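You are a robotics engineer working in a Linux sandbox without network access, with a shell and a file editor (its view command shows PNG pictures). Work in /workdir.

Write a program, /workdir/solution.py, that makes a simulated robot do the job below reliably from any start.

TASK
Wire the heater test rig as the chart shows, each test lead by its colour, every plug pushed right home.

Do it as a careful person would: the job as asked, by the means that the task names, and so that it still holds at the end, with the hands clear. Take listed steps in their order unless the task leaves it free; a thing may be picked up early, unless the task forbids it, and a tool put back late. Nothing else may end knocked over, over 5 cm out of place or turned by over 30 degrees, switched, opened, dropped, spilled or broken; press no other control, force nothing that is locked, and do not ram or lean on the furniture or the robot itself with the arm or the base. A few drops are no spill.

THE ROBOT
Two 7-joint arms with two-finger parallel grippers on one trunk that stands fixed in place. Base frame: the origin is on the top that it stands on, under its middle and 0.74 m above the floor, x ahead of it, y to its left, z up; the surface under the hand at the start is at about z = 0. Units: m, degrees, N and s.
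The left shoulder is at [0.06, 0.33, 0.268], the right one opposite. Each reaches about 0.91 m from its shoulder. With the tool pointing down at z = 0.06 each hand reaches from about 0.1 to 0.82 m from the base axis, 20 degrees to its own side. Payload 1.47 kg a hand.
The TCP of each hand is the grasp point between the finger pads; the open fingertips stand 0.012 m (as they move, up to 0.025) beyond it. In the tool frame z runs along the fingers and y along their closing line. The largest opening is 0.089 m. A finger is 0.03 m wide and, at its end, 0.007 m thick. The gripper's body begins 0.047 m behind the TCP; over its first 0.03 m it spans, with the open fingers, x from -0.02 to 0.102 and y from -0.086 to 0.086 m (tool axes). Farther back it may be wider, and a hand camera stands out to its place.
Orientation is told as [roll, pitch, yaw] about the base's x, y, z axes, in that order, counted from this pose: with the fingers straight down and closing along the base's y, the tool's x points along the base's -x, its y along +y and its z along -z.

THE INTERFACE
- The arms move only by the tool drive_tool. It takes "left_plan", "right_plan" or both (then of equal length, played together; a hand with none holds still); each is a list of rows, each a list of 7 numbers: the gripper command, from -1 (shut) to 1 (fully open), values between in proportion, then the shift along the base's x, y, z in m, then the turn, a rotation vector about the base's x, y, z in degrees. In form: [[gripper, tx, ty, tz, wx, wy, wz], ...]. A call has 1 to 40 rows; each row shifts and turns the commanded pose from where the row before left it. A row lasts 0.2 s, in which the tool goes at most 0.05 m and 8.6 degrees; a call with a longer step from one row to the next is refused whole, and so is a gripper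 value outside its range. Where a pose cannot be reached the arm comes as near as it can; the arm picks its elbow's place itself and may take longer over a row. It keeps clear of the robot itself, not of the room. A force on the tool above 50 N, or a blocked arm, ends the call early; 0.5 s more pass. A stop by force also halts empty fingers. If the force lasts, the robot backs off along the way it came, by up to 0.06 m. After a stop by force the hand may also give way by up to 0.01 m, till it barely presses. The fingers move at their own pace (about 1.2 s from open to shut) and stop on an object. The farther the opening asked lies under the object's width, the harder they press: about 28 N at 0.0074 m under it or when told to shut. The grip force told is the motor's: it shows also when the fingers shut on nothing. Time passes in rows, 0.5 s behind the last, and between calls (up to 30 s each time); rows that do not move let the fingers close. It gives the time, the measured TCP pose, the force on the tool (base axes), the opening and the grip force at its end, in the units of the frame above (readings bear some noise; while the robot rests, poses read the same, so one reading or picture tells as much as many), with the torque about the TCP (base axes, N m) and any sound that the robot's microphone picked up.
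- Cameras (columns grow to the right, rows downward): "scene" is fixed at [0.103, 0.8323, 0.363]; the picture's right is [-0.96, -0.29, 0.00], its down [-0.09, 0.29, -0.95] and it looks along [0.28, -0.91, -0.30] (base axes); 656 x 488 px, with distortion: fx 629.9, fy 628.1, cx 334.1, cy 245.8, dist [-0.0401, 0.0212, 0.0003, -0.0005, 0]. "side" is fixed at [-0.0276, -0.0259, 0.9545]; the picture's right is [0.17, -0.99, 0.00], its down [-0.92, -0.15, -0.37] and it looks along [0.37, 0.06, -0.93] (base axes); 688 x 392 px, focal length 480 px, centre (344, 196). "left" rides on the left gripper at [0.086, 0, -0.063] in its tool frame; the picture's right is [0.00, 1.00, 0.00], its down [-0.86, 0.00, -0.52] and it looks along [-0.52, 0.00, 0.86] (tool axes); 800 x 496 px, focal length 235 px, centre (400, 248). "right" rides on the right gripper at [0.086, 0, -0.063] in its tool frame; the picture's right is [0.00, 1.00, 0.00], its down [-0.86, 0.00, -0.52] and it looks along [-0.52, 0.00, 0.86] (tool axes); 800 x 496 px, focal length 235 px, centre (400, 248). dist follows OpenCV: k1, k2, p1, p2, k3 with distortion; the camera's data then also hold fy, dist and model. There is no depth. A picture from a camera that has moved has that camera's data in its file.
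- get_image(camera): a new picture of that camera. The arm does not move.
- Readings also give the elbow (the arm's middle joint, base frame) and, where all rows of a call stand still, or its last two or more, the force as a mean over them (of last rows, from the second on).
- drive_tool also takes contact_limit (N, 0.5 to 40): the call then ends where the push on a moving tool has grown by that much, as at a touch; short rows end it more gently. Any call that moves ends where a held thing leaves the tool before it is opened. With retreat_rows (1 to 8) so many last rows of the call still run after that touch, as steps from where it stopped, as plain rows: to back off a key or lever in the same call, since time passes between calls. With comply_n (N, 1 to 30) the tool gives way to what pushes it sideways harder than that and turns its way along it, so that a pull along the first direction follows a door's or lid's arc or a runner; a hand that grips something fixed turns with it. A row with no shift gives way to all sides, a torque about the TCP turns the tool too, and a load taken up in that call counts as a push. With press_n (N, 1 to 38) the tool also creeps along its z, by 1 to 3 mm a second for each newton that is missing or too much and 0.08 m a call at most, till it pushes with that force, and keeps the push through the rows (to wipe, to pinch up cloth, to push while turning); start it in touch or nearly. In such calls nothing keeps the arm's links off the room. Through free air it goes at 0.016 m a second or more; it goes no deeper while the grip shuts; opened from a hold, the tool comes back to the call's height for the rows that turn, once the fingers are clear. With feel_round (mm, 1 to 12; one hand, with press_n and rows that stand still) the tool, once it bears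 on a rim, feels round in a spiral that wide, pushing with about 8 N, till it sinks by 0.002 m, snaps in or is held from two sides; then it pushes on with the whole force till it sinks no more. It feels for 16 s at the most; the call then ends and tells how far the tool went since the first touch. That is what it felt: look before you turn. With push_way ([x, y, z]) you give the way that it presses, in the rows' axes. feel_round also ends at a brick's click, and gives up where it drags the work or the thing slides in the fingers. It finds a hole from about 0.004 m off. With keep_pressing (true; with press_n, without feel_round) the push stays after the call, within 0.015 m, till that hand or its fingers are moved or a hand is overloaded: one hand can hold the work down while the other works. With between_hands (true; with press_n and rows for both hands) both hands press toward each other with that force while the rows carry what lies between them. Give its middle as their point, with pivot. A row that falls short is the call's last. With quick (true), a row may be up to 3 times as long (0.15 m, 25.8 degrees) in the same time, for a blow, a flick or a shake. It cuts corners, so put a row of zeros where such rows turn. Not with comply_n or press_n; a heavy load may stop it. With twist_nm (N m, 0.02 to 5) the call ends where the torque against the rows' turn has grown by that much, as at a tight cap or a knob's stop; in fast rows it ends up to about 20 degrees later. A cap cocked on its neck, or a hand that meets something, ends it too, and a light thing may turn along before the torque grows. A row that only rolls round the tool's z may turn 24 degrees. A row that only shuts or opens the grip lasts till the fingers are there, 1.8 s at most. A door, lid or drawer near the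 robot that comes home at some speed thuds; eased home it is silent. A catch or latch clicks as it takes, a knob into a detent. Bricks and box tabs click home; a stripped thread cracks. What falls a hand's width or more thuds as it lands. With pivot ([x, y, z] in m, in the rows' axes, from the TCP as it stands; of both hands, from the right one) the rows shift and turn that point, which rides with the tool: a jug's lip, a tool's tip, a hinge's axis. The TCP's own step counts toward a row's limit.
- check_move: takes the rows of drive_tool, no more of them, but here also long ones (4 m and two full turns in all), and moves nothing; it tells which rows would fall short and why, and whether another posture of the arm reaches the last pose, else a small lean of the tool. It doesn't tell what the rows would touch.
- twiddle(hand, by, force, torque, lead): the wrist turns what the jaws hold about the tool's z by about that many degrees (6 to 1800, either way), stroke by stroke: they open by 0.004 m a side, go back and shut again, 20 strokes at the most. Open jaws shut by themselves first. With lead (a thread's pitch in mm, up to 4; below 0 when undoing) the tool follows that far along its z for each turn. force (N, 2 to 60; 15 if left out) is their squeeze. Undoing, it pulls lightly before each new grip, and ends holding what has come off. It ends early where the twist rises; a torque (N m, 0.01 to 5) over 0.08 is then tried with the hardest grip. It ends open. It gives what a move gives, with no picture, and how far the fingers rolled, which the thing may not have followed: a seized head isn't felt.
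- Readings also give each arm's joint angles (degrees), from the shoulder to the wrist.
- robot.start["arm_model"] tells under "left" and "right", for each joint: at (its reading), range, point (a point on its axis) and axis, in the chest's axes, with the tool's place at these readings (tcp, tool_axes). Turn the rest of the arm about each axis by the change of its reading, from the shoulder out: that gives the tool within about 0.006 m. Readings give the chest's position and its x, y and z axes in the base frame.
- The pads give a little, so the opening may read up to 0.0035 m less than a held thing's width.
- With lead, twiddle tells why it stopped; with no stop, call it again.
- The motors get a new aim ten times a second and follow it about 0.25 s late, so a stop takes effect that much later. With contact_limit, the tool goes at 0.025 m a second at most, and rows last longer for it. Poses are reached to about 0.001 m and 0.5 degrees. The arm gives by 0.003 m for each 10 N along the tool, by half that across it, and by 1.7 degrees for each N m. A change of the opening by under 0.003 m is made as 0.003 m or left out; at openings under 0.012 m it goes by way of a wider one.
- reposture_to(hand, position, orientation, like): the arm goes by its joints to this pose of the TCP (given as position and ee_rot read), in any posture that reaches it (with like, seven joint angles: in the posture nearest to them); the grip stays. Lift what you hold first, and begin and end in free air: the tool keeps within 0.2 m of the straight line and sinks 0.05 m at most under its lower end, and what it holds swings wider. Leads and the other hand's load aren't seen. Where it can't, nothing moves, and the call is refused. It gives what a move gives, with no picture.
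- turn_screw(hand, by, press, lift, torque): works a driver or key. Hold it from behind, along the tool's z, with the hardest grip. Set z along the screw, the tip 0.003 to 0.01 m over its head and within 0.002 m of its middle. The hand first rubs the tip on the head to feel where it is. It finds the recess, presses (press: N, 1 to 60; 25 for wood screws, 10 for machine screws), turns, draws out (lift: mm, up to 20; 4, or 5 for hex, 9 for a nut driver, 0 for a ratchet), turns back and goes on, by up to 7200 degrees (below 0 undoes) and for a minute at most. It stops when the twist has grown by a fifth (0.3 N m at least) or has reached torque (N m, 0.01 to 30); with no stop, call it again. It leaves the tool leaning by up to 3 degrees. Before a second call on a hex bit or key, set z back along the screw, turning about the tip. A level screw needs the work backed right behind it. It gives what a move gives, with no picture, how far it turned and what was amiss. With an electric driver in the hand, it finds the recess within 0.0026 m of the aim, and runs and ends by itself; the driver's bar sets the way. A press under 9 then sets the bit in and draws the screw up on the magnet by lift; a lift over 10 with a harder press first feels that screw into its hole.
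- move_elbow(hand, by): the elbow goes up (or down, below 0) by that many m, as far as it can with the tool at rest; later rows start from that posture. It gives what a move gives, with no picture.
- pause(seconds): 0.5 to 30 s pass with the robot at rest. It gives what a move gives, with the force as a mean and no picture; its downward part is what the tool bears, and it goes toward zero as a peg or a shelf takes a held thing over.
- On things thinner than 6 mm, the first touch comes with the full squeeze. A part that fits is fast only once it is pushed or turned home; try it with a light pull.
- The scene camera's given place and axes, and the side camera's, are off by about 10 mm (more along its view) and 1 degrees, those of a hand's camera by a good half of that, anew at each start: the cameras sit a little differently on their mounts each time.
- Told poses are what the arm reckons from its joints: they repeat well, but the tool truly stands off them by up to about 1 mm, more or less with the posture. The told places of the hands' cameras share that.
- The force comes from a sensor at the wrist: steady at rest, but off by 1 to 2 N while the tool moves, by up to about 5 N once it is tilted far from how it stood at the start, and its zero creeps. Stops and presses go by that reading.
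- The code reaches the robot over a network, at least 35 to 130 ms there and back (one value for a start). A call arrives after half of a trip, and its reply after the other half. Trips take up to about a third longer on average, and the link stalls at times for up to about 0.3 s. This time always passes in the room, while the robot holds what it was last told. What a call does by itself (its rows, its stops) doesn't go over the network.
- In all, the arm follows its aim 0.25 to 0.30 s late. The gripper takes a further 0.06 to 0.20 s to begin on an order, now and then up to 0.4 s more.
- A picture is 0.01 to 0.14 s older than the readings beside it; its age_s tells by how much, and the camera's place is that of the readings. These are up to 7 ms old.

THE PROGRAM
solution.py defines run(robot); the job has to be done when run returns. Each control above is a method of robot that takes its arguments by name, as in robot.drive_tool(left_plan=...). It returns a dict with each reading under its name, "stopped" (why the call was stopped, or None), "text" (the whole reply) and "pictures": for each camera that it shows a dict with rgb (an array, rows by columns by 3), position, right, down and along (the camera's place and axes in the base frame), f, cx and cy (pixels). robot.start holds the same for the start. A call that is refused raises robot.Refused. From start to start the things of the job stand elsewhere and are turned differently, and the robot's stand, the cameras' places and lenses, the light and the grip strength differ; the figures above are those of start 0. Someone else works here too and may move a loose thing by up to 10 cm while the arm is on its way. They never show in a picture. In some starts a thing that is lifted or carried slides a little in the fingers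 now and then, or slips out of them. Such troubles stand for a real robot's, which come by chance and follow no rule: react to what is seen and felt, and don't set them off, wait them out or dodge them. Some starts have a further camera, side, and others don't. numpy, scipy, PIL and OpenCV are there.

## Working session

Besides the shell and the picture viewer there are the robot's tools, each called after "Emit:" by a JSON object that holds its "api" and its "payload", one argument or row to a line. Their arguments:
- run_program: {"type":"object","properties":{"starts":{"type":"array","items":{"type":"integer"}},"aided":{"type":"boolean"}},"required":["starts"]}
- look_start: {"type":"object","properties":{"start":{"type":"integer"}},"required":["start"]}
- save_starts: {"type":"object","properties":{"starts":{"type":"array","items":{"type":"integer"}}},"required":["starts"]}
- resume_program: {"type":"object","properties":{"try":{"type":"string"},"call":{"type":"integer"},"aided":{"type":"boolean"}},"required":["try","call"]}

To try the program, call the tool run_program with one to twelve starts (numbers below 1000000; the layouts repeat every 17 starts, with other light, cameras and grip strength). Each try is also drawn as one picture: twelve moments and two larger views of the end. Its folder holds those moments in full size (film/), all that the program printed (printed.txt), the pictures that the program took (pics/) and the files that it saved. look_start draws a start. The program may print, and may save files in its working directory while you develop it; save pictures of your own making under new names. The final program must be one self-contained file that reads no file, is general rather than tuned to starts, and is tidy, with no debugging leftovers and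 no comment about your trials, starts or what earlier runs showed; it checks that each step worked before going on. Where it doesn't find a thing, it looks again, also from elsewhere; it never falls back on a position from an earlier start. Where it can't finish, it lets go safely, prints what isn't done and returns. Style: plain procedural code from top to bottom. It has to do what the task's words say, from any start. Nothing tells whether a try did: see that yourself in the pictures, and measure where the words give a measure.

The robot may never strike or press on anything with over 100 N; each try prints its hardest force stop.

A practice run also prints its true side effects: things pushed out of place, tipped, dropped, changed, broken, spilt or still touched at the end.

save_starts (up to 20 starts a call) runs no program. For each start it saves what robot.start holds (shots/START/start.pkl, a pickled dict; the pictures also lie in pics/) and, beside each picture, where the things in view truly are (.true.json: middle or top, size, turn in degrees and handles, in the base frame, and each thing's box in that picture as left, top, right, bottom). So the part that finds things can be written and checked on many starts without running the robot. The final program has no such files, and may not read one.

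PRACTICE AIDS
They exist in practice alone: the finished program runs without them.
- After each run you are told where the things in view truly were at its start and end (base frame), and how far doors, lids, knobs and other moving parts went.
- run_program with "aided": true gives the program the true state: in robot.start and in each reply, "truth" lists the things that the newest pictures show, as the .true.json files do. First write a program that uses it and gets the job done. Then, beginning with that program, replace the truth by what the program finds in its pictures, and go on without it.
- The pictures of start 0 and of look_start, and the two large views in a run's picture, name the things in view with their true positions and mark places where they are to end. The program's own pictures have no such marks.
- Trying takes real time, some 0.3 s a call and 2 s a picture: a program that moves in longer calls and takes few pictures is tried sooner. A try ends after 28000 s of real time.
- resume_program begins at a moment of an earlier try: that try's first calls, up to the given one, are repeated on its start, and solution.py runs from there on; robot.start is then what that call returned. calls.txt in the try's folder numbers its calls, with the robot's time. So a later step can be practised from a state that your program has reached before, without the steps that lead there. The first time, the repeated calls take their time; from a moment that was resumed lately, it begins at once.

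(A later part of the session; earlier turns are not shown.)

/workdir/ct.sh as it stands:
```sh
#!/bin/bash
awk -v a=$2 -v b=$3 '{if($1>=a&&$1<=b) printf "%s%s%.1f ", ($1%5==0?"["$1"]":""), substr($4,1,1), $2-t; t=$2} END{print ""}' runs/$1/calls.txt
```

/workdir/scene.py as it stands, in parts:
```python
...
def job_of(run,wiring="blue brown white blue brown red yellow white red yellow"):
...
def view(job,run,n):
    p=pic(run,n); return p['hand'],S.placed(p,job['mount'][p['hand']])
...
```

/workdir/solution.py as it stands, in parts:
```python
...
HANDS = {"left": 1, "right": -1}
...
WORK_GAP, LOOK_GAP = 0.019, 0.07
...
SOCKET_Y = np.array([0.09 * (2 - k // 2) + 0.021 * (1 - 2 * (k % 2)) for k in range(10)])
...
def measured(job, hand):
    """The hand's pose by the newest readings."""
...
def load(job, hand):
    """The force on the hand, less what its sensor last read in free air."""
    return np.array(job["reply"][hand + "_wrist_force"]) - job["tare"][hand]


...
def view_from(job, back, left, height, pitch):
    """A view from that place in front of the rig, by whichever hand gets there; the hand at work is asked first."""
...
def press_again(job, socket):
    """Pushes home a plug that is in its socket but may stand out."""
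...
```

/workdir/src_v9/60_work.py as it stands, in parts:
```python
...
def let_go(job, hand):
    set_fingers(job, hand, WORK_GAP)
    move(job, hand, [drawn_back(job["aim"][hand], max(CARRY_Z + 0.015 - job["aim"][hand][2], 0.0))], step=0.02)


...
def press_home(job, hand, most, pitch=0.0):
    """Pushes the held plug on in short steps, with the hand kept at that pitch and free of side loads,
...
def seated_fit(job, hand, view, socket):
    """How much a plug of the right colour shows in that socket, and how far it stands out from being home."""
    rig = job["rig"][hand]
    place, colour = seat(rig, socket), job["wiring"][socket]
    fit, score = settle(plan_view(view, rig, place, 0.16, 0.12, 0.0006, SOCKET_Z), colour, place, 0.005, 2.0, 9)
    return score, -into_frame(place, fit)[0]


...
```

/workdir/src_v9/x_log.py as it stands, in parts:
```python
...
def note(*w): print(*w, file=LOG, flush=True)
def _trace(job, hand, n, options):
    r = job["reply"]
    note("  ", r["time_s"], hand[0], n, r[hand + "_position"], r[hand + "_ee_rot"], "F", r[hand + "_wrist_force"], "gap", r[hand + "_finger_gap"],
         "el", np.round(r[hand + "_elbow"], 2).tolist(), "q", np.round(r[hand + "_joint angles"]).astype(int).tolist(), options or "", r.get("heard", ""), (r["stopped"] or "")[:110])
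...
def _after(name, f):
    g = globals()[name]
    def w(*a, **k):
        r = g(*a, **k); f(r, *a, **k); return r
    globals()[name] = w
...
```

```bash
cd /workdir && cat build.sh && python3 - <<'E'
import scene, numpy as np
j=scene.job_of('045_start8514')
src='''

def run(robot):
    job = {"robot": robot, "reply": robot.pause(seconds=0.5), "gap": {hand: WORK_GAP for hand in HANDS}, "tare": dict.fromkeys(HANDS, 0.0), "out": set(HANDS), "heard": "",
           "mount": {k: np.array(v) for k, v in %r.items()}, "rig": {k: np.array(v) for k, v in %r.items()}, "wiring": "blue brown white blue brown red yellow white red yellow".split(), "seated": set(range(10)), "home": set(), "uppermost": None, "setbacks": []}
    job["aim"] = {hand: measured(job, hand) for hand in HANDS}
    def dump(tag):
        view_from(job, 0.01, SOCKET_Y[1], 0.14, 0)
        h, _ = view_from(job, 0.12, 0.0, 0.24, 9)
        import json
        json.dump(robot.get_image(camera=h)["truth"], open(tag + ".json", "w"))
    dump("before")
    press_again(job, 1)
    dump("after")
'''%({k:v.tolist() for k,v in j['mount'].items()},{k:np.array(v).tolist() for k,v in j['rig'].items()})
open('src/x_home.py','w').write(src); print(j['rig'])
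E
cat src/x_res.py | cut -c1-200 | head -30
./build.sh src/x_log.py src/x_home.py; tail -5 solution.py
```

```text
#!/bin/bash
cd /workdir; cat $(ls src/[0-9]*.py) $1 > solution.py; python3 -m py_compile solution.py
{'left': array([ 0.38736252, -0.02390266,  7.78922775]), 'right': array([ 0.38890697, -0.02280595,  7.89646729])}


# dev-only logging wrapper
LOG = open("log.txt", "w")
np.set_printoptions(suppress=True, linewidth=200)
def note(*w): print(*w, file=LOG, flush=True)
def _trace(job, hand, n, options):
    r = job["reply"]
    note("  ", r["time_s"], hand[0], n, r[hand + "_position"], r[hand + "_ee_rot"], "F", r[hand + "_wrist_force"], "gap", r[hand + "_finger_gap"],
         "el", np.round(r[hand + "_elbow"], 2).tolist(), "q", np.round(r[hand + "_joint angles"]).astype(int).tolist(), options or "", r.get("heard", ""), (r["stopped"] or "")[:110])
def _tell(word, g):
    if g: note(word, g["colour"], g["socket"], g["hand"], "direct" if g["direct"] else "relay", "cost %.2f along %.3f roll %d mess %.2f" % (g["cost"], g["along"], g["pose"][5], g["clutter"]), np.round
def _after(name, f):
    g = globals()[name]
    def w(*a, **k):
        r = g(*a, **k); f(r, *a, **k); return r
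    globals()[name] = w
_after("drive", lambda r, job, hand, rows, **o: _trace(job, hand, len(rows), o))
_after("reposture", lambda r, job, hand, *a: _trace(job, hand, 0, "reposture") if r else note("refused"))
_after("choose", lambda r, job: (note("shot p%03d_over" % job["reply"]["time_s"]), _tell("plan", r)))
_after("close_in", lambda r, *a: _tell("close", r))
_after("take", lambda r, job, g: note("took", job["reply"][g["hand"] + "_finger_gap"], r))
_after("lay_out", lambda r, job, g: note("fly", g["socket"], r))
_after("lay_down", lambda r, *a: note("lay down"))
_after("press_home", lambda r, *a: note("press", a[2], r))
_after("plug_in", lambda r, *a: note("SEATED" if r else "FAILED"))
_after("seated_fit", lambda r, *a: note("check", "%.0f/%.1f" % (r[0] * 100, r[1] * 1000)))
_after("press_again", lambda r, job, k: note("again", k))

def survey(job):
_after("lay_down", lambda r, *a: note("lay down"))
_after("press_home", lambda r, *a: note("press", a[2], r))
_after("plug_in", lambda r, *a: note("SEATED" if r else "FAILED"))
_after("seated_fit", lambda r, *a: note("check", "%.0f/%.1f" % (r[0] * 100, r[1] * 1000)))
_after("press_again", lambda r, job, k: note("again", k))
```

```bash
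cd /workdir && sed -i 's/ \$1 > / "$@" > /' build.sh && ./build.sh src/x_log.py src/x_home.py; tail -4 solution.py
```

```text
        json.dump(robot.get_image(camera=h)["truth"], open(tag + ".json", "w"))
    dump("before")
    press_again(job, 1)
    dump("after")
```

Emit:
{"api": "resume_program", "payload": {
  "try": "045_start8514",
  "call": 527,
  "aided": true
}}

```text
start 8514: the program ran to its end; ended at 1129 s after 47 calls; force stops 0; side effects: none; picture: runs/046_start8514/film.png
truly, at the start (base frame, m): white test lead middle [0.346, 0.012, 0.004]; white banana plug middle [0.308, 0.196, 0.006], turned 13.0 degrees; white banana plug middle [0.398, -0.17, 0.006], turned -77.0 degrees; brown test lead middle [0.365, -0.074, 0.003]; brown banana plug middle [0.336, 0.109, 0.006], turned -159.0 degrees; brown banana plug middle [0.365, -0.262, 0.006], turned 22.0 degrees; blue test lead middle [0.277, -0.057, 0.003]; blue banana plug middle [0.264, 0.132, 0.006], turned 61.0 degrees; blue banana plug middle [0.291, -0.245, 0.006], turned 129.0 degrees; yellow test lead middle [0.251, 0.089, 0.003]; yellow banana plug middle [0.263, 0.278, 0.006], turned 153.0 degrees; yellow banana plug middle [0.241, -0.1, 0.006], turned 23.0 degrees; red test lead middle [0.205, -0.072, 0.003]; red banana plug middle [0.163, 0.112, 0.006], turned 36.0 degrees; red banana plug middle [0.244, -0.257, 0.006], turned 161.0 degrees; wiring chart middle [0.595, 0.005, 0.133], turned -82.0 degrees
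truly, at the end (base frame, m): white test lead middle [0.293, -0.036, 0.015]; white banana plug middle [0.392, -0.135, 0.032], turned 95.0 degrees; white banana plug middle [0.362, 0.085, 0.032], turned 102.0 degrees; brown test lead middle [0.268, 0.063, 0.013]; brown banana plug middle [0.375, -0.004, 0.032], turned -82.0 degrees; brown banana plug middle [0.356, 0.133, 0.032], turned -82.0 degrees; blue test lead middle [0.262, 0.096, 0.016]; blue banana plug middle [0.368, 0.043, 0.032], turned 1.0 degrees; blue banana plug middle [0.35, 0.174, 0.032], turned 139.0 degrees; yellow test lead middle [0.298, -0.172, 0.015]; yellow banana plug middle [0.387, -0.093, 0.032], turned -75.0 degrees; yellow banana plug middle [0.404, -0.224, 0.032], turned 161.0 degrees; red test lead middle [0.292, -0.129, 0.017]; red banana plug middle [0.399, -0.183, 0.032], turned -15.0 degrees; red banana plug middle [0.38, -0.046, 0.032], turned -108.0 degrees; wiring chart middle [0.595, 0.005, 0.133], turned -82.0 degrees
```

```bash
cd /workdir && cp final_v9.py solution.py; python3 - <<'E'
import json
for t in ('before','after'):
    d=json.load(open('runs/046_start8514/%s.json'%t))
    if t=='before': print(str(d)[:700])
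    L=d if isinstance(d,list) else sum([v for v in d.values() if isinstance(v,list)],[])
    for o in L:
        if 'plug' in str(o.get('name','')): print(t,o.get('name'),o.get('middle'),o.get('size'))
E
cut -c1-150 runs/046_start8514/log.txt | tail -25
```

```text
[{'name': 'white test lead', 'centre': [0.293, -0.036, 0.015], 'corners': [[0.283, 0.054, 0.016], [0.307, -0.127, 0.019], [0.365, -0.139, 0.032], [0.336, 0.081, 0.032]], 'top_z': 0.032}, {'name': 'white banana plug', 'centre': [0.392, -0.135, 0.032], 'size': [0.012, 0.012, 0.054], 'yaw': 95.0, 'tilt': 90, 'foot_top_z': [0.026, 0.038]}, {'name': 'white banana plug', 'centre': [0.362, 0.085, 0.032], 'size': [0.012, 0.012, 0.054], 'yaw': 102.0, 'tilt': 90, 'foot_top_z': [0.025, 0.038]}, {'name': 'brown test lead', 'centre': [0.269, 0.067, 0.013], 'corners': [[0.218, 0.093, 0.003], [0.247, 0.032, 0.006], [0.348, -0.008, 0.032], [0.328, 0.129, 0.032]], 'top_z': 0.033}, {'name': 'brown banana plug
before white banana plug None [0.012, 0.012, 0.054]
before white banana plug None [0.012, 0.012, 0.054]
before brown banana plug None [0.012, 0.012, 0.054]
before brown banana plug None [0.012, 0.012, 0.054]
before blue banana plug None [0.012, 0.012, 0.054]
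before blue banana plug None [0.012, 0.012, 0.054]
before yellow banana plug None [0.012, 0.012, 0.054]
before yellow banana plug None [0.012, 0.012, 0.054]
before red banana plug None [0.012, 0.012, 0.054]
before red banana plug None [0.012, 0.012, 0.054]
after white banana plug None [0.012, 0.012, 0.054]
after white banana plug None [0.012, 0.012, 0.054]
after brown banana plug None [0.012, 0.012, 0.054]
after brown banana plug None [0.012, 0.012, 0.054]
after blue banana plug None [0.012, 0.012, 0.054]
after blue banana plug None [0.012, 0.012, 0.054]
after yellow banana plug None [0.012, 0.012, 0.054]
after yellow banana plug None [0.012, 0.012, 0.054]
after red banana plug None [0.012, 0.012, 0.054]
after red banana plug None [0.012, 0.012, 0.054]
   1086.0 l 1 [0.3171, 0.1272, 0.0511] [-0.1, -0.1, 7.8] F [-0.8, 0.4, 1.4] gap 0.0196 el [0.06, 0.29, 0.56] q [-5, -8, 46, 158, 12, 28, -143]   
   1087.4 l 1 [0.3167, 0.1271, 0.0508] [-0.1, 0.0, 7.7] F [-2.5, -0.6, 1.0] gap 0.0068 el [0.06, 0.29, 0.56] q [-5, -8, 46, 158, 12, 28, -143]   
   1088.4 l 2 [0.3167, 0.1271, 0.0496] [0.1, 0.4, 7.5] F [-9.4, -1.4, 2.4] gap 0.0068 el [0.06, 0.29, 0.56] q [-6, -7, 46, 158, 12, 28, -143]   
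   1089.4 l 2 [0.3168, 0.1268, 0.0494] [0.4, 0.4, 7.7] F [-14.6, -3.0, 2.7] gap 0.0068 el [0.06, 0.29, 0.56] q [-6, -7, 46, 157, 11, 29, -142]   
   1092.0 l 10 [0.3184, 0.1267, 0.0492] [0.4, 0.3, 7.6] F [-18.4, -3.8, 4.6] gap 0.0068 el [0.07, 0.29, 0.56] q [-6, -7, 46, 157, 10, 29, -142]   
   1094.6 l 10 [0.3183, 0.1265, 0.0493] [0.7, -0.4, 7.5] F [-17.2, -2.6, 2.6] gap 0.0068 el [0.06, 0.29, 0.56] q [-6, -7, 46, 157, 9, 28, -140]   
   1097.2 l 10 [0.3188, 0.1266, 0.0493] [0.8, 0.6, 7.2] F [-24.3, -3.7, 5.7] gap 0.0068 el [0.07, 0.29, 0.56] q [-6, -6, 46, 157, 9, 29, -141]   
   1099.8 l 10 [0.3186, 0.1267, 0.0497] [0.8, -0.1, 7.0] F [-23.4, -4.4, 3.0] gap 0.0068 el [0.06, 0.29, 0.56] q [-6, -7, 46, 157, 9, 28, -141]   
   1102.3 l 10 [0.3208, 0.1267, 0.0496] [0.9, 0.2, 7.4] F [-23.4, -4.1, 1.0] gap 0.0072 el [0.07, 0.29, 0.56] q [-6, -6, 46, 157, 8, 29, -141]   
   1104.9 l 10 [0.3232, 0.1274, 0.0493] [0.7, 0.1, 7.3] F [-23.5, -4.0, 1.3] gap 0.0076 el [0.07, 0.29, 0.56] q [-6, -6, 46, 156, 8, 28, -141]   
   1107.5 l 10 [0.3234, 0.1273, 0.0491] [0.9, 0.4, 7.2] F [-30.4, -3.0, 5.4] gap 0.0076 el [0.07, 0.29, 0.56] q [-7, -6, 46, 156, 7, 29, -140]   
   1110.1 l 10 [0.3233, 0.1275, 0.0492] [0.9, -0.1, 6.9] F [-30.7, -5.4, 2.6] gap 0.0076 el [0.07, 0.29, 0.56] q [-6, -6, 46, 156, 7, 28, -140]   
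   1112.7 l 10 [0.3235, 0.1275, 0.0492] [1.0, 0.4, 7.1] F [-34.3, -5.6, 2.9] gap 0.0076 el [0.07, 0.29, 0.56] q [-6, -6, 46, 156, 7, 29, -140]   
   1115.3 l 10 [0.3235, 0.1274, 0.0489] [1.1, 0.3, 7.0] F [-42.7, -5.8, 7.4] gap 0.0076 el [0.07, 0.29, 0.56] q [-6, -5, 46, 156, 7, 29, -140]   
   1116.9 l 5 [0.3235, 0.1276, 0.0501] [-0.2, 0.0, 7.6] F [3.7, -0.1, 0.9] gap 0.0076 el [0.07, 0.29, 0.56] q [-9, -7, 49, 157, 11, 28, -143]   
press 38.0 False
   1118.5 l 1 [0.3235, 0.1275, 0.0499] [0.0, 0.1, 7.5] F [-0.9, 0.3, 0.9] gap 0.0188 el [0.07, 0.29, 0.56] q [-9, -7, 49, 157, 11, 28, -143]   
   1119.7 l 3 [0.321, 0.1278, 0.1054] [0.3, -0.2, 7.6] F [-0.4, 0.0, 1.0] gap 0.0188 el [-0.0, 0.29, 0.56] q [-3, -20, 43, 154, 19, 42, -149]   
again 1
   1120.8 l 3 [0.3202, 0.1284, 0.1698] [0.4, -0.2, 7.5] F [-0.9, 0.3, 0.9] gap 0.0188 el [-0.05, 0.29, 0.54] q [-1, -29, 38, 149, 20, 57, -152]   
   1121.8 l 0 [0.3567, 0.1325, 0.17] [0.0, 0.3, 7.5] F [-0.6, 0.1, 0.8] gap 0.0188 el [-0.01, 0.3, 0.56] q [-3, -22, 36, 144, 15, 54, -151] reposture 
   1122.8 l 2 [0.3553, 0.1324, 0.1396] [-0.1, -0.4, 7.9] F [-0.8, 0.2, 0.9] gap 0.0672 el [0.01, 0.3, 0.56] q [-3, -18, 37, 148, 15, 48, -150]   
   1125.0 l 3 [0.3555, 0.1323, 0.1699] [-0.2, -0.5, 8.0] F [-0.6, 0.2, 0.8] gap 0.07 el [-0.01, 0.3, 0.56] q [-2, -22, 35, 145, 15, 54, -150]   
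   1126.8 l 0 [0.2681, -0.0403, 0.24] [-0.1, 8.9, 7.6] F [-0.7, 0.3, 0.8] gap 0.07 el [0.06, 0.31, 0.57] q [36, -6, 20, 121, 11, 69, -121] reposture  
   1127.9 l 2 [0.269, -0.0404, 0.2401] [0.0, 9.1, 7.9] F [-0.7, 0.3, 0.9] gap 0.07 el [0.06, 0.31, 0.57] q [36, -6, 20, 121, 11, 69, -121]   
```

```bash
cd /workdir && python3 - <<'E'
import json
for t in ('before','after'):
    d=json.load(open('runs/046_start8514/%s.json'%t))
    print(t,[(o['name'][:3],o['centre'],o['tilt']) for o in d if 'plug' in o['name']])
E
ls runs/046_start8514/pics; python3 - <<'E'
from PIL import Image
import glob
fs=sorted(f for f in glob.glob('runs/046_start8514/pics/*left.png') if '/000' not in f)
print(fs)
W=Image.new('RGB',(1440,1000))
for i,f in enumerate([fs[0],fs[3]]):
    W.paste(Image.open(f).convert('RGB').crop((290,172,492,242)).resize((1440,500),Image.LANCZOS),(0,500*i))
W.save('v/a.png')
E
```

```text
before [('whi', [0.392, -0.135, 0.032], 90), ('whi', [0.362, 0.085, 0.032], 90), ('bro', [0.375, -0.004, 0.032], 90), ('bro', [0.354, 0.132, 0.032], 90), ('blu', [0.368, 0.043, 0.032], 90), ('blu', [0.35, 0.174, 0.032], 90), ('yel', [0.387, -0.093, 0.032], 90), ('yel', [0.404, -0.224, 0.032], 90), ('red', [0.399, -0.183, 0.032], 90), ('red', [0.38, -0.046, 0.032], 90)]
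after [('whi', [0.392, -0.135, 0.032], 90), ('whi', [0.362, 0.085, 0.032], 90), ('bro', [0.375, -0.004, 0.032], 90), ('bro', [0.356, 0.133, 0.032], 90), ('blu', [0.368, 0.043, 0.032], 90), ('blu', [0.35, 0.174, 0.032], 90), ('yel', [0.387, -0.093, 0.032], 90), ('yel', [0.404, -0.224, 0.032], 90), ('red', [0.399, -0.183, 0.032], 90), ('red', [0.38, -0.046, 0.032], 90)]
592_left.json
592_left.png
597_left.json
597_left.png
598_left.json
598_left.png
627_left.json
627_left.png
632_left.json
632_left.png
633_left.json
633_left.png
['runs/046_start8514/pics/592_left.png', 'runs/046_start8514/pics/597_left.png', 'runs/046_start8514/pics/598_left.png', 'runs/046_start8514/pics/627_left.png', 'runs/046_start8514/pics/632_left.png', 'runs/046_start8514/pics/633_left.png']
```

View /workdir/v/a.png

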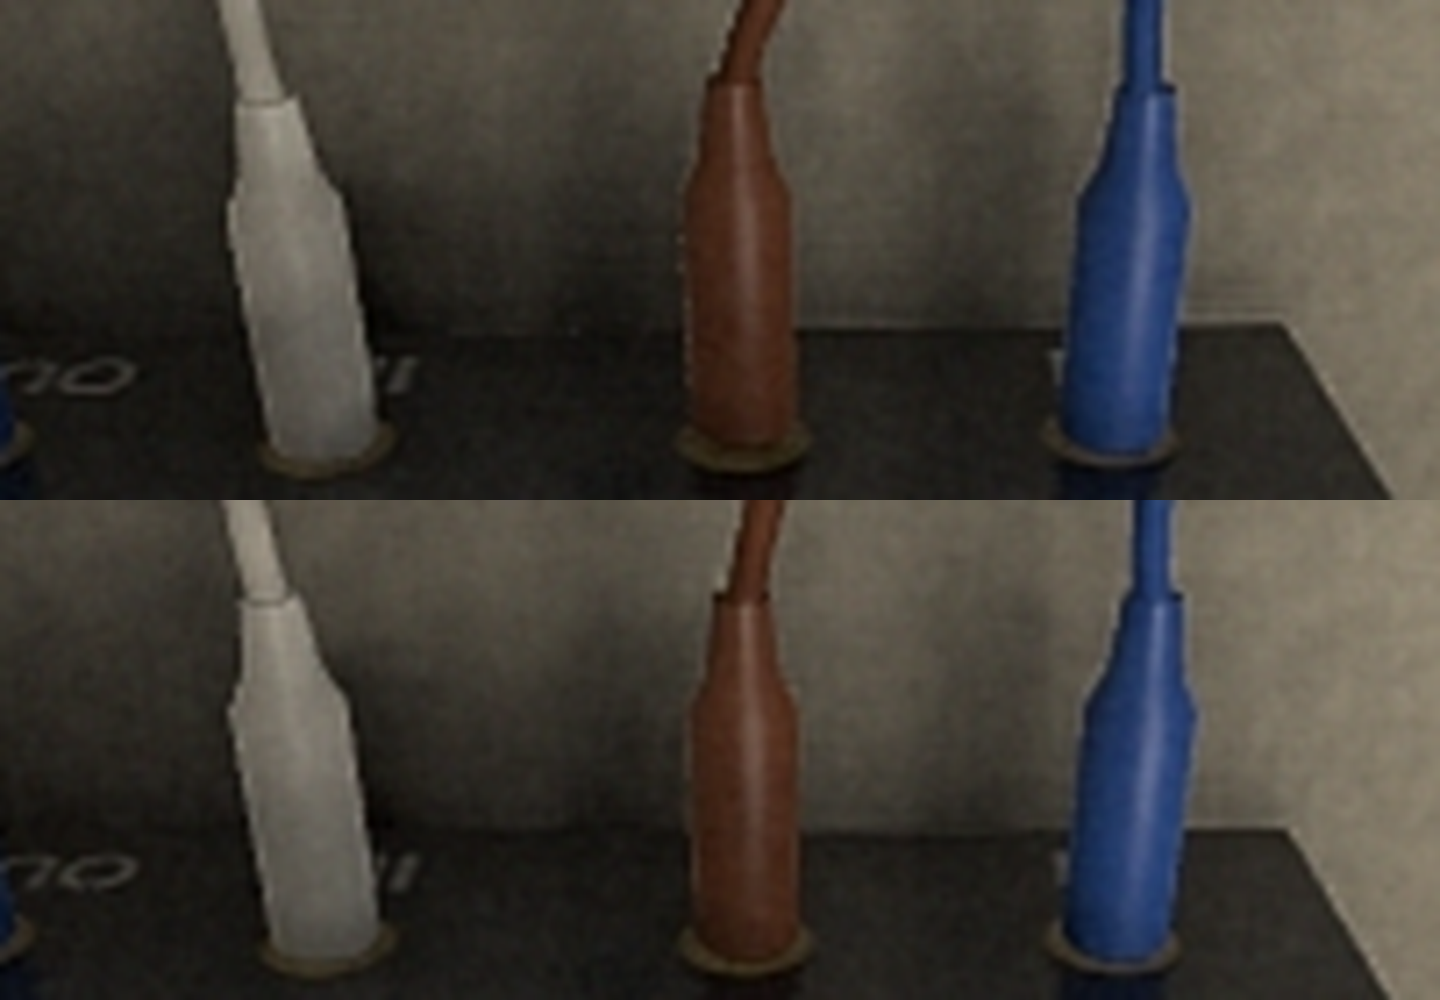

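```bash
cd /workdir && python3 - <<'E'
import scene,glob,numpy as np,solution as S
run='045_start8514'; job=scene.job_of(run)
ns=sorted(int(f.split('/')[-1].split('_')[0]) for f in glob.glob('runs/%s/pics/*.json'%run) if '/000_' not in f)
cs=[l.split()[:2] for l in open('runs/%s/calls.txt'%run) if 'get_image' in l]
print(len(ns),len(cs))
for n,c in list(zip(ns,cs[-len(ns):]))[10:]:
    h,v=scene.view(job,run,n)
    if v['eye'][2]>0.25: print(n,c,h[0],''.join('X' if S.seated_fit(job,h,v,k)[0]>0.6 else '.' for k in range(10)))
E
grep -h -B9 "^press 22.0 True" runs/04[0-3]*/log.txt | cut -c1-82,135-200 | head -60
```

```text
39 39
82 ['69', '76.9'] r ..........
140 ['114', '184.0'] r .......X..
180 ['149', '246.9'] l .......X..
206 ['171', '310.7'] l .......X..
255 ['215', '414.1'] l .X.....X..
292 ['250', '485.6'] r .XX.X..X..
341 ['295', '598.5'] l XX..X..X..
379 ['331', '666.9'] r XXXXX..X..
425 ['374', '764.0'] r XXXXX..X.X
447 ['395', '802.4'] l XXXXX..X.X
479 ['426', '860.7'] l XXXXX.XX.X
531 ['476', '978.2'] r XXXXX.XXXX
   1101.7 r 2 [0.4968, -0.3257, 0.0517] [2.3, 0.1, 29.6] F [-4.4, -3.2, -0.7] gap 8, 35, 156]   
   1102.7 r 2 [0.4968, -0.3257, 0.0517] [2.4, 0.0, 29.5] F [-10.8, -6.1, 2.8] gap 8, 35, 156]   
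   1103.7 r 2 [0.4968, -0.3256, 0.0517] [2.3, 0.0, 29.4] F [-7.7, -6.6, -0.6] gap 8, 35, 156]   
   1104.7 r 2 [0.4978, -0.3251, 0.0516] [2.5, 0.2, 29.5] F [-14.0, -7.8, 3.2] gap 8, 35, 156]   
   1107.3 r 10 [0.4978, -0.3251, 0.0517] [2.4, 0.3, 29.5] F [-11.4, -8.2, -0.3] ga -8, 35, 156]   
   1109.9 r 10 [0.4978, -0.3251, 0.0516] [2.6, 0.2, 29.4] F [-17.6, -11.3, 3.0] ga -8, 35, 156]   
   1112.5 r 10 [0.4979, -0.3251, 0.0517] [2.6, 0.3, 29.4] F [-16.4, -11.4, 0.6] ga -8, 35, 156]   
   1115.1 r 10 [0.4979, -0.3252, 0.0516] [2.8, 0.2, 29.3] F [-22.1, -14.3, 3.6] ga -8, 35, 156]   
   1116.3 r 3 [0.4974, -0.3246, 0.0517] [0.1, 0.1, 29.5] F [-1.1, 1.3, -3.0] gap 01, 34, 159]   
press 22.0 True
--
   1243.4 r 4 [0.5636, -0.4395, 0.0538] [1.9, 3.0, 30.5] F [0.4, 1.0, -0.7] gap 0. 50, 118] {'press_n': 10.0, 'feel_round': 5.0, 'push_way': [0.8559
   1244.4 r 2 [0.5629, -0.44, 0.0525] [1.9, 0.4, 30.3] F [-5.3, -1.7, 0.1] gap 0.07, 116]   
   1245.4 r 2 [0.5628, -0.4398, 0.0524] [2.0, 0.2, 29.9] F [-10.0, -3.2, 0.9] gap , 47, 116]   
   1246.5 r 2 [0.5628, -0.4398, 0.0524] [1.9, 0.2, 29.9] F [-8.2, -4.3, -0.2] gap , 47, 116]   
   1247.5 r 2 [0.5629, -0.4397, 0.0524] [1.9, 0.1, 29.7] F [-10.7, -6.7, -1.2] gap2, 47, 116]   
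   1248.5 r 2 [0.5662, -0.4377, 0.0524] [1.9, -0.1, 29.9] F [-10.5, -5.6, 0.3] gap2, 47, 116]  snap 
   1249.8 r 2 [0.5663, -0.4375, 0.0525] [1.9, 0.3, 29.8] F [-13.6, -8.3, 0.4] gap , 47, 116]   
   1252.5 r 10 [0.5665, -0.4376, 0.0526] [2.1, 0.5, 29.9] F [-19.7, -9.7, 2.7] gap1, 48, 116]   
   1253.7 r 3 [0.5664, -0.4375, 0.0525] [0.3, 0.2, 30.6] F [-0.7, 1.7, -1.7] gap 0 45, 116]   
press 22.0 True
--
   1343.8 r 9 [0.463, -0.2902, 0.052] [0.0, 0.2, 31.4] F [3.8, 1.1, -5.3] gap 0.0133, 170] {'contact_limit': 5.0}  stopped in row 8 (right hand): th
   1349.5 r 4 [0.4725, -0.2845, 0.0518] [0.9, 0.7, 31.0] F [-1.0, -0.6, -0.1] gap 22, 35, 171] {'press_n': 10.0, 'feel_round': 5.0, 'push_way': [0.8
   1350.5 r 2 [0.4724, -0.2846, 0.0516] [0.8, 0.3, 31.0] F [-6.8, -3.7, 3.7] gap 02, 35, 171]   
   1351.5 r 2 [0.4724, -0.2846, 0.0517] [0.8, 0.3, 30.9] F [-5.7, -3.6, 1.3] gap 00, 34, 170]   
   1352.5 r 2 [0.4723, -0.2845, 0.0516] [0.7, 0.0, 30.8] F [-8.6, -7.3, 1.0] gap 00, 34, 170]   
   1353.5 r 2 [0.4724, -0.2845, 0.0516] [0.9, 0.2, 30.9] F [-17.7, -10.2, 6.8] gap-20, 34, 169]   
   1356.1 r 10 [0.4724, -0.2845, 0.0517] [0.9, 0.4, 30.7] F [-13.9, -9.2, 0.0] gap-19, 34, 170]   
   1358.7 r 10 [0.4725, -0.2846, 0.0517] [1.2, 0.3, 30.9] F [-19.1, -13.6, 3.0] ga -19, 34, 169]   
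   1359.9 r 3 [0.4723, -0.2844, 0.0516] [0.1, 0.1, 31.0] F [-1.9, 0.0, 1.0] gap 0., 34, 170]   
press 22.0 True
--
   1398.6 r 2 [0.5411, -0.4039, 0.0523] [0.3, 0.3, 31.2] F [-8.6, -4.3, 1.5] gap 0, 41, 122]   
   1399.6 r 2 [0.5437, -0.4022, 0.0524] [0.3, 0.3, 31.2] F [-8.7, -4.6, 1.3] gap 0, 41, 122]  snap 
   1400.6 r 2 [0.5444, -0.4016, 0.0523] [0.3, -0.1, 30.9] F [-10.0, -6.3, 0.5] gap26, 41, 122]   
   1401.6 r 2 [0.5445, -0.4017, 0.0523] [0.4, 0.1, 30.9] F [-16.9, -8.0, 3.8] gap 6, 41, 122]   
   1404.2 r 10 [0.5445, -0.4016, 0.0524] [0.3, 0.2, 30.8] F [-13.7, -9.3, 0.4] gap26, 41, 122]   
   1406.8 r 10 [0.5447, -0.4016, 0.0522] [0.5, 0.3, 30.7] F [-17.9, -10.0, 2.8] ga 26, 41, 122]   
   1409.5 r 10 [0.5446, -0.4015, 0.0521] [0.4, 0.2, 30.7] F [-18.0, -10.7, 1.2] ga 26, 41, 122]   
   1412.1 r 10 [0.5448, -0.4015, 0.0521] [0.5, 0.3, 30.6] F [-23.9, -12.4, 4.0] ga 26, 41, 122]   
   1413.5 r 4 [0.5445, -0.4017, 0.052] [-0.2, -0.3, 31.4] F [6.4, 2.0, -7.5] gap 0, 40, 122]   
press 22.0 True
--
   1519.6 r 2 [0.4474, -0.2498, 0.0523] [0.3, 0.6, 30.2] F [-4.2, -4.6, 0.7] gap 0 32, 166]   
   1520.6 r 2 [0.4474, -0.2499, 0.0521] [0.4, 0.3, 30.2] F [-11.2, -7.0, 4.4] gap , 31, 165]   
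   1521.6 r 2 [0.4474, -0.2498, 0.0522] [0.5, 0.3, 30.1] F [-10.1, -7.9, 0.6] gap , 31, 165]   
   1522.6 r 2 [0.4479, -0.2494, 0.052] [0.4, 0.1, 30.0] F [-14.3, -9.2, 2.4] gap 0 31, 165]   
   1525.2 r 10 [0.4482, -0.2493, 0.0521] [0.3, 0.1, 29.7] F [-11.9, -10.2, -0.3] g -5, 31, 166]   
   1527.8 r 10 [0.4519, -0.2471, 0.052] [0.4, 0.1, 30.0] F [-12.3, -7.5, 0.3] gap , 31, 166]  snap 
   1530.4 r 10 [0.452, -0.2471, 0.0521] [0.4, 0.2, 30.0] F [-15.5, -10.6, 2.0] gap6, 31, 166]   
   1533.0 r 10 [0.4521, -0.2472, 0.0521] [0.6, 0.3, 30.1] F [-20.5, -13.8, 3.7] ga-5, 32, 166]   
   1534.2 r 3 [0.4521, -0.247, 0.0522] [0.2, 0.4, 30.1] F [3.1, -0.5, -6.2] gap 0.32, 166]   
press 22.0 True
--
   166.0 l 2 [0.4068, 0.2171, 0.0512] [0.4, 0.3, -8.7] F [-12.3, 1.5, 3.7] gap 0.0-170]   
   167.1 l 2 [0.4066, 0.2171, 0.0509] [0.5, -0.2, -8.8] F [-10.0, 1.1, 0.0] gap 0. -170]   
   168.1 l 2 [0.407, 0.2171, 0.0511] [0.5, 0.1, -8.9] F [-16.7, 2.2, 5.0] gap 0.01170]   
   170.8 l 10 [0.4074, 0.2168, 0.0515] [0.6, 0.6, -8.8] F [-16.2, 1.5, 2.6] gap 0. -169]   
   173.4 l 10 [0.4113, 0.2165, 0.051] [0.6, 0.0, -8.9] F [-13.1, 1.3, -1.7] gap 0. -169]  snap 
```

```bash
cd /workdir && ./ct.sh 045_start8514 171 256; cat > solution.py <<'E'
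def run(robot):
    r = robot.start
    print(r["text"][:900])
E

```

```text
g0.0 r8.2 d1.2 p1.0 [175]g0.1 d1.7 d1.4 d3.0 d1.4 [180]d3.2 d5.2 d5.3 d5.3 d3.1 [185]d3.1 d3.0 r1.7 d2.3 d3.7 [190]r1.3 d3.1 d3.4 d4.5 d4.5 [195]d0.8 d2.2 d2.3 d2.5 d1.0 [200]d1.0 d1.1 d1.0 d1.2 d2.5 [205]d2.6 d2.6 d2.6 d1.2 d1.6 [210]d1.2 d1.1 r1.6 d1.6 p1.0 [215]g0.0 r4.8 d1.0 r2.6 d1.2 [220]p1.0 g0.1 d1.7 d1.4 d3.0 [225]d1.4 d3.1 r1.3 d2.8 d2.8 [230]d2.8 r1.4 d2.7 d2.4 d2.2 [235]d9.2 d1.0 d1.0 d1.0 d2.5 [240]d2.6 d2.6 d2.6 d1.2 d1.6 [245]d1.2 d1.3 r1.4 d1.5 p1.1 [250]g0.0 r4.3 d1.2 r2.2 r7.1 [255]d1.1 p1.1 
```

Emit:
{"api": "resume_program", "payload": {
  "try": "045_start8514",
  "call": 215,
  "aided": true
}}

```text
start 8514: the program ran to its end; ended at 414 s after 0 calls; force stops 0; side effects: none; picture: runs/047_start8514/film.png
truly, at the start (base frame, m): white test lead middle [0.346, 0.012, 0.004]; white banana plug middle [0.308, 0.196, 0.006], turned 13.0 degrees; white banana plug middle [0.398, -0.17, 0.006], turned -77.0 degrees; brown test lead middle [0.365, -0.074, 0.003]; brown banana plug middle [0.336, 0.109, 0.006], turned -159.0 degrees; brown banana plug middle [0.365, -0.262, 0.006], turned 22.0 degrees; blue test lead middle [0.277, -0.057, 0.003]; blue banana plug middle [0.264, 0.132, 0.006], turned 61.0 degrees; blue banana plug middle [0.291, -0.245, 0.006], turned 129.0 degrees; yellow test lead middle [0.251, 0.089, 0.003]; yellow banana plug middle [0.263, 0.278, 0.006], turned 153.0 degrees; yellow banana plug middle [0.241, -0.1, 0.006], turned 23.0 degrees; red test lead middle [0.205, -0.072, 0.003]; red banana plug middle [0.163, 0.112, 0.006], turned 36.0 degrees; red banana plug middle [0.244, -0.257, 0.006], turned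 161.0 degrees; wiring chart middle [0.595, 0.005, 0.133], turned -82.0 degrees
truly, at the end (base frame, m): white test lead middle [0.293, -0.036, 0.018]; white banana plug middle [0.392, -0.135, 0.032], turned 108.0 degrees; white banana plug middle [0.362, 0.085, 0.032], turned 101.0 degrees; brown test lead middle [0.196, 0.089, 0.014]; brown banana plug middle [0.121, -0.057, 0.006], turned -175.0 degrees; brown banana plug middle [0.354, 0.132, 0.032], turned -82.0 degrees; blue test lead middle [0.277, -0.057, 0.003]; blue banana plug middle [0.264, 0.132, 0.006], turned 11.0 degrees; blue banana plug middle [0.291, -0.245, 0.006], turned 140.0 degrees; yellow test lead middle [0.251, 0.089, 0.003]; yellow banana plug middle [0.263, 0.278, 0.006], turned 153.0 degrees; yellow banana plug middle [0.241, -0.1, 0.006], turned 173.0 degrees; red test lead middle [0.205, -0.072, 0.003]; red banana plug middle [0.163, 0.112, 0.006], turned -176.0 degrees; red banana plug middle [0.244, -0.257, 0.006], turned 161.0 degrees; wiring chart middle [0.595, 0.005, 0.133], turned -82.0 degrees
taken
```

```bash
cd /workdir && cp final_v9.py solution.py
```

```text
(no output)
```

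```bash
cd /workdir && python3 - <<'E'
s=open('src/x_home.py').read()
s=s[:s.index('    def dump')].replace('robot.pause(seconds=0.5)','robot.start')
s+='''    job["gap"]["left"] = 0.0
    def tell(r, job, hand, rows, **o):
        t = robot.get_image(camera="scene")["truth"]
        note([o["centre"] for o in t if o["name"] == "brown banana plug"], np.round(np.sum(rows, 0)[1:4] * 1000, 1))
    _after("drive", tell)
    _trace(job, "left", 0, "")
    press_home(job, "left", 22.0)
    let_go(job, "left")
'''
open('src/x_one.py','w').write(s)
E
./build.sh src/x_log.py src/x_one.py
```

```text
(no output)
```

Emit:
{"api": "resume_program", "payload": {
  "try": "045_start8514",
  "call": 198,
  "aided": true
}}

```text
start 8514: the program ran to its end; ended at 404 s after 20 calls; force stops 0; side effects: none; picture: runs/048_start8514/film.png
truly, at the start (base frame, m): white test lead middle [0.346, 0.012, 0.004]; white banana plug middle [0.308, 0.196, 0.006], turned 13.0 degrees; white banana plug middle [0.398, -0.17, 0.006], turned -77.0 degrees; brown test lead middle [0.365, -0.074, 0.003]; brown banana plug middle [0.336, 0.109, 0.006], turned -159.0 degrees; brown banana plug middle [0.365, -0.262, 0.006], turned 22.0 degrees; blue test lead middle [0.277, -0.057, 0.003]; blue banana plug middle [0.264, 0.132, 0.006], turned 61.0 degrees; blue banana plug middle [0.291, -0.245, 0.006], turned 129.0 degrees; yellow test lead middle [0.251, 0.089, 0.003]; yellow banana plug middle [0.263, 0.278, 0.006], turned 153.0 degrees; yellow banana plug middle [0.241, -0.1, 0.006], turned 23.0 degrees; red test lead middle [0.205, -0.072, 0.003]; red banana plug middle [0.163, 0.112, 0.006], turned 36.0 degrees; red banana plug middle [0.244, -0.257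, 0.006], turned 161.0 degrees; wiring chart middle [0.595, 0.005, 0.133], turned -82.0 degrees
truly, at the end (base frame, m): white test lead middle [0.293, -0.036, 0.018]; white banana plug middle [0.392, -0.135, 0.032], turned 108.0 degrees; white banana plug middle [0.362, 0.085, 0.032], turned 101.0 degrees; brown test lead middle [0.196, 0.089, 0.014]; brown banana plug middle [0.121, -0.057, 0.006], turned -175.0 degrees; brown banana plug middle [0.355, 0.132, 0.032], turned -82.0 degrees; blue test lead middle [0.277, -0.057, 0.003]; blue banana plug middle [0.264, 0.132, 0.006], turned 27.0 degrees; blue banana plug middle [0.291, -0.245, 0.006], turned 140.0 degrees; yellow test lead middle [0.251, 0.089, 0.003]; yellow banana plug middle [0.263, 0.278, 0.006], turned 153.0 degrees; yellow banana plug middle [0.241, -0.1, 0.006], turned 173.0 degrees; red test lead middle [0.205, -0.072, 0.003]; red banana plug middle [0.163, 0.112, 0.006], turned -175.0 degrees; red banana plug middle [0.244, -0.257, 0.006], turned 161.0 degrees; scrap tray middle [0.334, 0.337, 0.013], turned -82.0 degrees
```

```bash
cd /workdir && cp final_v9.py solution.py; sed 's/ el .* q \[[^]]*\]//' runs/048_start8514/log.txt | cut -c1-200
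```

```text
   389.2 l 0 [0.3426, 0.1303, 0.0517] [0.3, 0.1, 7.6] F [0.2, 0.4, -0.1] gap 0.0124   stopped in row 8 (left hand): the force on the tool changed by as much as was asked; the commanded pose now li
   390.2 l 2 [0.3424, 0.1305, 0.0517] [0.0, 0.0, 7.3] F [-5.6, -1.6, 0.9] gap 0.0124   
[[0.12, -0.059, 0.006], [0.345, 0.132, 0.033]] [ 3.   0.5 -0. ]
   391.3 l 2 [0.3453, 0.1309, 0.052] [0.0, 0.0, 7.3] F [-3.9, -1.8, -0.5] gap 0.0124   
[[0.12, -0.058, 0.006], [0.349, 0.132, 0.033]] [3.  0.2 0.3]
   392.4 l 2 [0.3468, 0.1308, 0.0517] [0.1, 0.2, 7.3] F [-7.7, -0.9, 1.6] gap 0.0124   
[[0.12, -0.058, 0.006], [0.35, 0.132, 0.033]] [ 3.   0.1 -0.1]
   393.4 l 2 [0.3478, 0.1312, 0.052] [0.2, 0.5, 7.1] F [-11.8, -2.4, 2.0] gap 0.0124   
[[0.121, -0.058, 0.006], [0.351, 0.132, 0.033]] [3.  0.4 0.5]
   394.5 l 2 [0.3486, 0.1312, 0.0516] [0.5, 0.3, 7.1] F [-15.3, -2.7, 2.0] gap 0.0124   
[[0.121, -0.058, 0.006], [0.352, 0.132, 0.033]] [3.  0.2 0.6]
   397.2 l 10 [0.3512, 0.1314, 0.0513] [0.6, -0.7, 7.2] F [-15.9, -3.1, 1.3] gap 0.0124  snap 
[[0.121, -0.057, 0.006], [0.355, 0.133, 0.033]] [3.  0.2 0.6]
   399.8 l 10 [0.3512, 0.1314, 0.0513] [0.6, -0.6, 7.2] F [-23.7, -5.1, 2.4] gap 0.0124   
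[[0.121, -0.057, 0.006], [0.355, 0.133, 0.033]] [3.  0.1 0.4]
   401.1 l 3 [0.3512, 0.1315, 0.0513] [-0.3, -0.5, 7.6] F [4.4, -1.7, -7.7] gap 0.0124   
[[0.121, -0.057, 0.006], [0.355, 0.132, 0.033]] [-12.3  -0.6  -2.1]
press 22.0 True
   402.8 l 1 [0.3512, 0.1314, 0.0514] [-0.3, -0.6, 7.6] F [-0.4, 0.4, 0.8] gap 0.0188   
[[0.121, -0.057, 0.006], [0.355, 0.132, 0.032]] [0. 0. 0.]
   404.2 l 3 [0.3509, 0.1317, 0.1063] [-0.1, -0.3, 7.7] F [-0.1, 0.5, 0.6] gap 0.0188   
[[0.121, -0.057, 0.006], [0.355, 0.132, 0.032]] [ 0.   0.  53.3]
```

```bash
cd /workdir && cat src/20_see.py | head -120; grep -n "def facing" -A12 src/*.py; grep -n "def look" -A16 src/*.py
```

```text
# ---------------------------------------------------------------- pictures and geometry

def placed(picture, mount):
    """The picture with its camera's place corrected by the mount's error (shift and turn, in camera axes)."""
    axes = np.column_stack([picture["right"], picture["down"], picture["along"]])
    return {"rgb": picture["rgb"], "f": picture["f"], "centre": np.array([picture["cx"], picture["cy"]]) - 0.5,
            "eye": np.asarray(picture["position"]) + axes @ mount[:3],
            "axes": axes @ Rotation.from_rotvec(mount[3:]).as_matrix()}


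def project(view, points):
    local = (points - view["eye"]) @ view["axes"]
    return local[..., :2] / np.maximum(local[..., 2:], 1e-4) * view["f"] + view["centre"]


def rays(view, pixels):
    flat = (np.asarray(pixels, float) - view["centre"]) / view["f"]
    return np.concatenate([flat, np.ones_like(flat[..., :1])], -1) @ view["axes"].T


def onto_level(view, pixels, height):
    """The points at that height that these pixels show."""
    ways = rays(view, pixels)
    return view["eye"] + ways * (height - view["eye"][2]) / np.minimum(ways[..., 2:], -1e-4)


def sample(image, pixels, outside=0.0):
    grid = np.asarray(pixels, np.float32)
    flat = grid if grid.ndim == 3 else grid.reshape(-1, 1, 2)
    values = cv2.remap(image, flat[..., 0], flat[..., 1], cv2.INTER_LINEAR, borderValue=(outside,) * 3)
    return values.reshape(grid.shape[:-1] + image.shape[2:])


def from_frame(frame, ahead, left, height=0.0):
    """Base coordinates of points given in a level frame [x, y, yaw]."""
    ahead, left, height = np.broadcast_arrays(ahead, left, height)
    c, s = unit(frame[2])
    return np.stack([frame[0] + c * ahead - s * left, frame[1] + s * ahead + c * left, height], -1)


def into_frame(frame, points):
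    offset = np.asarray(points)[..., :2] - np.asarray(frame[:2])
    return offset @ unit(frame[2]), offset @ unit(frame[2] + 90.0)


def lattice(*ticks):
    """Every combination of the ticks, as one row of values for each list of them."""
    return np.stack([axis.ravel() for axis in np.meshgrid(*ticks, indexing="ij")])


def disc(radius):
    return cv2.getStructuringElement(cv2.MORPH_ELLIPSE, (2 * radius + 1, 2 * radius + 1))


def blobs(mask, smallest, largest):
    """Middles of the roundish patches of a mask."""
    _, _, stats, middles = cv2.connectedComponentsWithStats(mask.astype(np.uint8))
    width, height, area = stats[1:, 2], stats[1:, 3], stats[1:, 4]
    keep = (area >= smallest) & (area <= largest) & (width < 2.5 * height) & (height < 2.5 * width)
    keep &= area > 0.45 * width * height
    return middles[1:][keep]


# ---------------------------------------------------------------- the rig and its chart

def brassiness(rgb):
    """How much yellower than the picture as a whole each pixel is."""
    image = cv2.GaussianBlur(rgb.astype(np.float32), (0, 0), 0.7)
    warm, cold = (image[..., 0] + image[..., 1]) / 2.0, image[..., 2]
    return warm - cold * np.median((warm + 1.0) / (cold + 1.0))


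def best_row(points, spacings, slack):
    """Finds the sockets' pattern (five pairs in a row) among points of a plane.

    Gives the count of matches, the row's middle, and the step that stands for 1 m along the sockets' y."""
    best = (0.0, None, None)
    first, second = np.triu_indices(10, 4)
    span = SOCKET_Y[first] - SOCKET_Y[second]
    for a in points:
        for b in points[points[:, 1] < a[1]]:
            steps = (a - b) / span[:, None]
            scale = np.linalg.norm(steps, axis=1)
            fits = (scale > spacings[0]) & (scale < spacings[1])
            if not fits.any():
                continue
            middles = a - steps[fits] * SOCKET_Y[first[fits], None]
            row = middles[:, None] + steps[fits][:, None] * SOCKET_Y[None, :, None]
            apart = np.linalg.norm(row[:, :, None] - points, axis=-1).min(-1) / scale[fits, None]
            score = np.clip(1.2 - 0.4 * apart / slack, 0.0, 1.0) * (apart < slack)
            k = score.sum(1).argmax()
            if score[k].sum() > best[0]:
                best = (score[k].sum(), middles[k], steps[fits][k])
    return best


def peak_shift(three):
    """Where the peak lies, in steps from the middle one of three values."""
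    return 0.5 * (three[0] - three[2]) / min(three[0] - 2.0 * three[1] + three[2], -1e-9)


def find_rings(view, rig):
    """Pixels of the empty sockets' middles, by socket number, looked for near where the rig's frame puts them."""
    cell, half, aside, upward = 0.0004, 24, 45, 60
    brass = brassiness(view["rgb"])
    radius = cell * np.hypot(*np.mgrid[-half:half + 1, -half:half + 1])
    pattern = cv2.GaussianBlur(((radius < RING_RADIUS) & (radius > HOLE_RADIUS)).astype(np.float32), (0, 0), 1.5)
    ups, lefts = cell * np.mgrid[-half - upward:half + upward + 1, -half - aside:half + aside + 1]
    found = {}
    for k, y in enumerate(SOCKET_Y):
        pixels = project(view, from_frame(rig, 0.0, y + lefts, SOCKET_Z + ups))
        match = cv2.matchTemplate(sample(brass, pixels), pattern, cv2.TM_CCOEFF_NORMED)
        row, column = np.unravel_index(match.argmax(), match.shape)
        if match.max() > 0.8 and 0 < row < 2 * upward and 0 < column < 2 * aside:
            up = row - upward + peak_shift(match[row - 1:row + 2, column])
            left = column - aside + peak_shift(match[row, column - 1:column + 2])
            found[k] = project(view, from_frame(rig, 0.0, y + left * cell, SOCKET_Z + up * cell))
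    return found
src/40_survey.py:15:def facing(job, hand, rig, back, left, height, turn=0.0, pitch=0.0):
src/40_survey.py-16-    """A pose in front of the rig's face, moved along it as far as it takes to keep the wrist well off its shoulder."""
src/40_survey.py-17-    joint = np.r_[shoulder(job, hand), job["reply"]["chest position"][2]]
src/40_survey.py-18-    for aside in sorted(np.arange(-0.14, 0.3, 0.01), key=abs):
src/40_survey.py-19-        place = from_frame(rig, -back, left - HANDS[hand] * aside, height)
src/40_survey.py-20-        pose = np.array([*place, wound_yaw(job, hand, place, rig[2] + turn), pitch, 0.0])
src/40_survey.py-21-        if np.linalg.norm(drawn_back(pose, WRIST_BACK)[:3] - joint) > 0.29:
src/40_survey.py-22-            break
src/40_survey.py-23-    return kept_off(job, hand, pose, 0.04)
src/40_survey.py-24-
src/40_survey.py-25-
src/40_survey.py-26-def search_rig(job):
src/40_survey.py-27-    """Looks about until the row of sockets is in sight. Gives the hand that saw it and the rig's frame."""
src/40_survey.py:11:def look(job, hand):
src/40_survey.py-12-    return placed(photograph(job, hand), job["mount"].get(hand, np.zeros(6)))
src/40_survey.py-13-
src/40_survey.py-14-
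src/40_survey.py-15-def facing(job, hand, rig, back, left, height, turn=0.0, pitch=0.0):
src/40_survey.py-16-    """A pose in front of the rig's face, moved along it as far as it takes to keep the wrist well off its shoulder."""
src/40_survey.py-17-    joint = np.r_[shoulder(job, hand), job["reply"]["chest position"][2]]
src/40_survey.py-18-    for aside in sorted(np.arange(-0.14, 0.3, 0.01), key=abs):
src/40_survey.py-19-        place = from_frame(rig, -back, left - HANDS[hand] * aside, height)
src/40_survey.py-20-        pose = np.array([*place, wound_yaw(job, hand, place, rig[2] + turn), pitch, 0.0])
src/40_survey.py-21-        if np.linalg.norm(drawn_back(pose, WRIST_BACK)[:3] - joint) > 0.29:
src/40_survey.py-22-            break
src/40_survey.py-23-    return kept_off(job, hand, pose, 0.04)
src/40_survey.py-24-
src/40_survey.py-25-
src/40_survey.py-26-def search_rig(job):
src/40_survey.py-27-    """Looks about until the row of sockets is in sight. Gives the hand that saw it and the rig's frame."""
```

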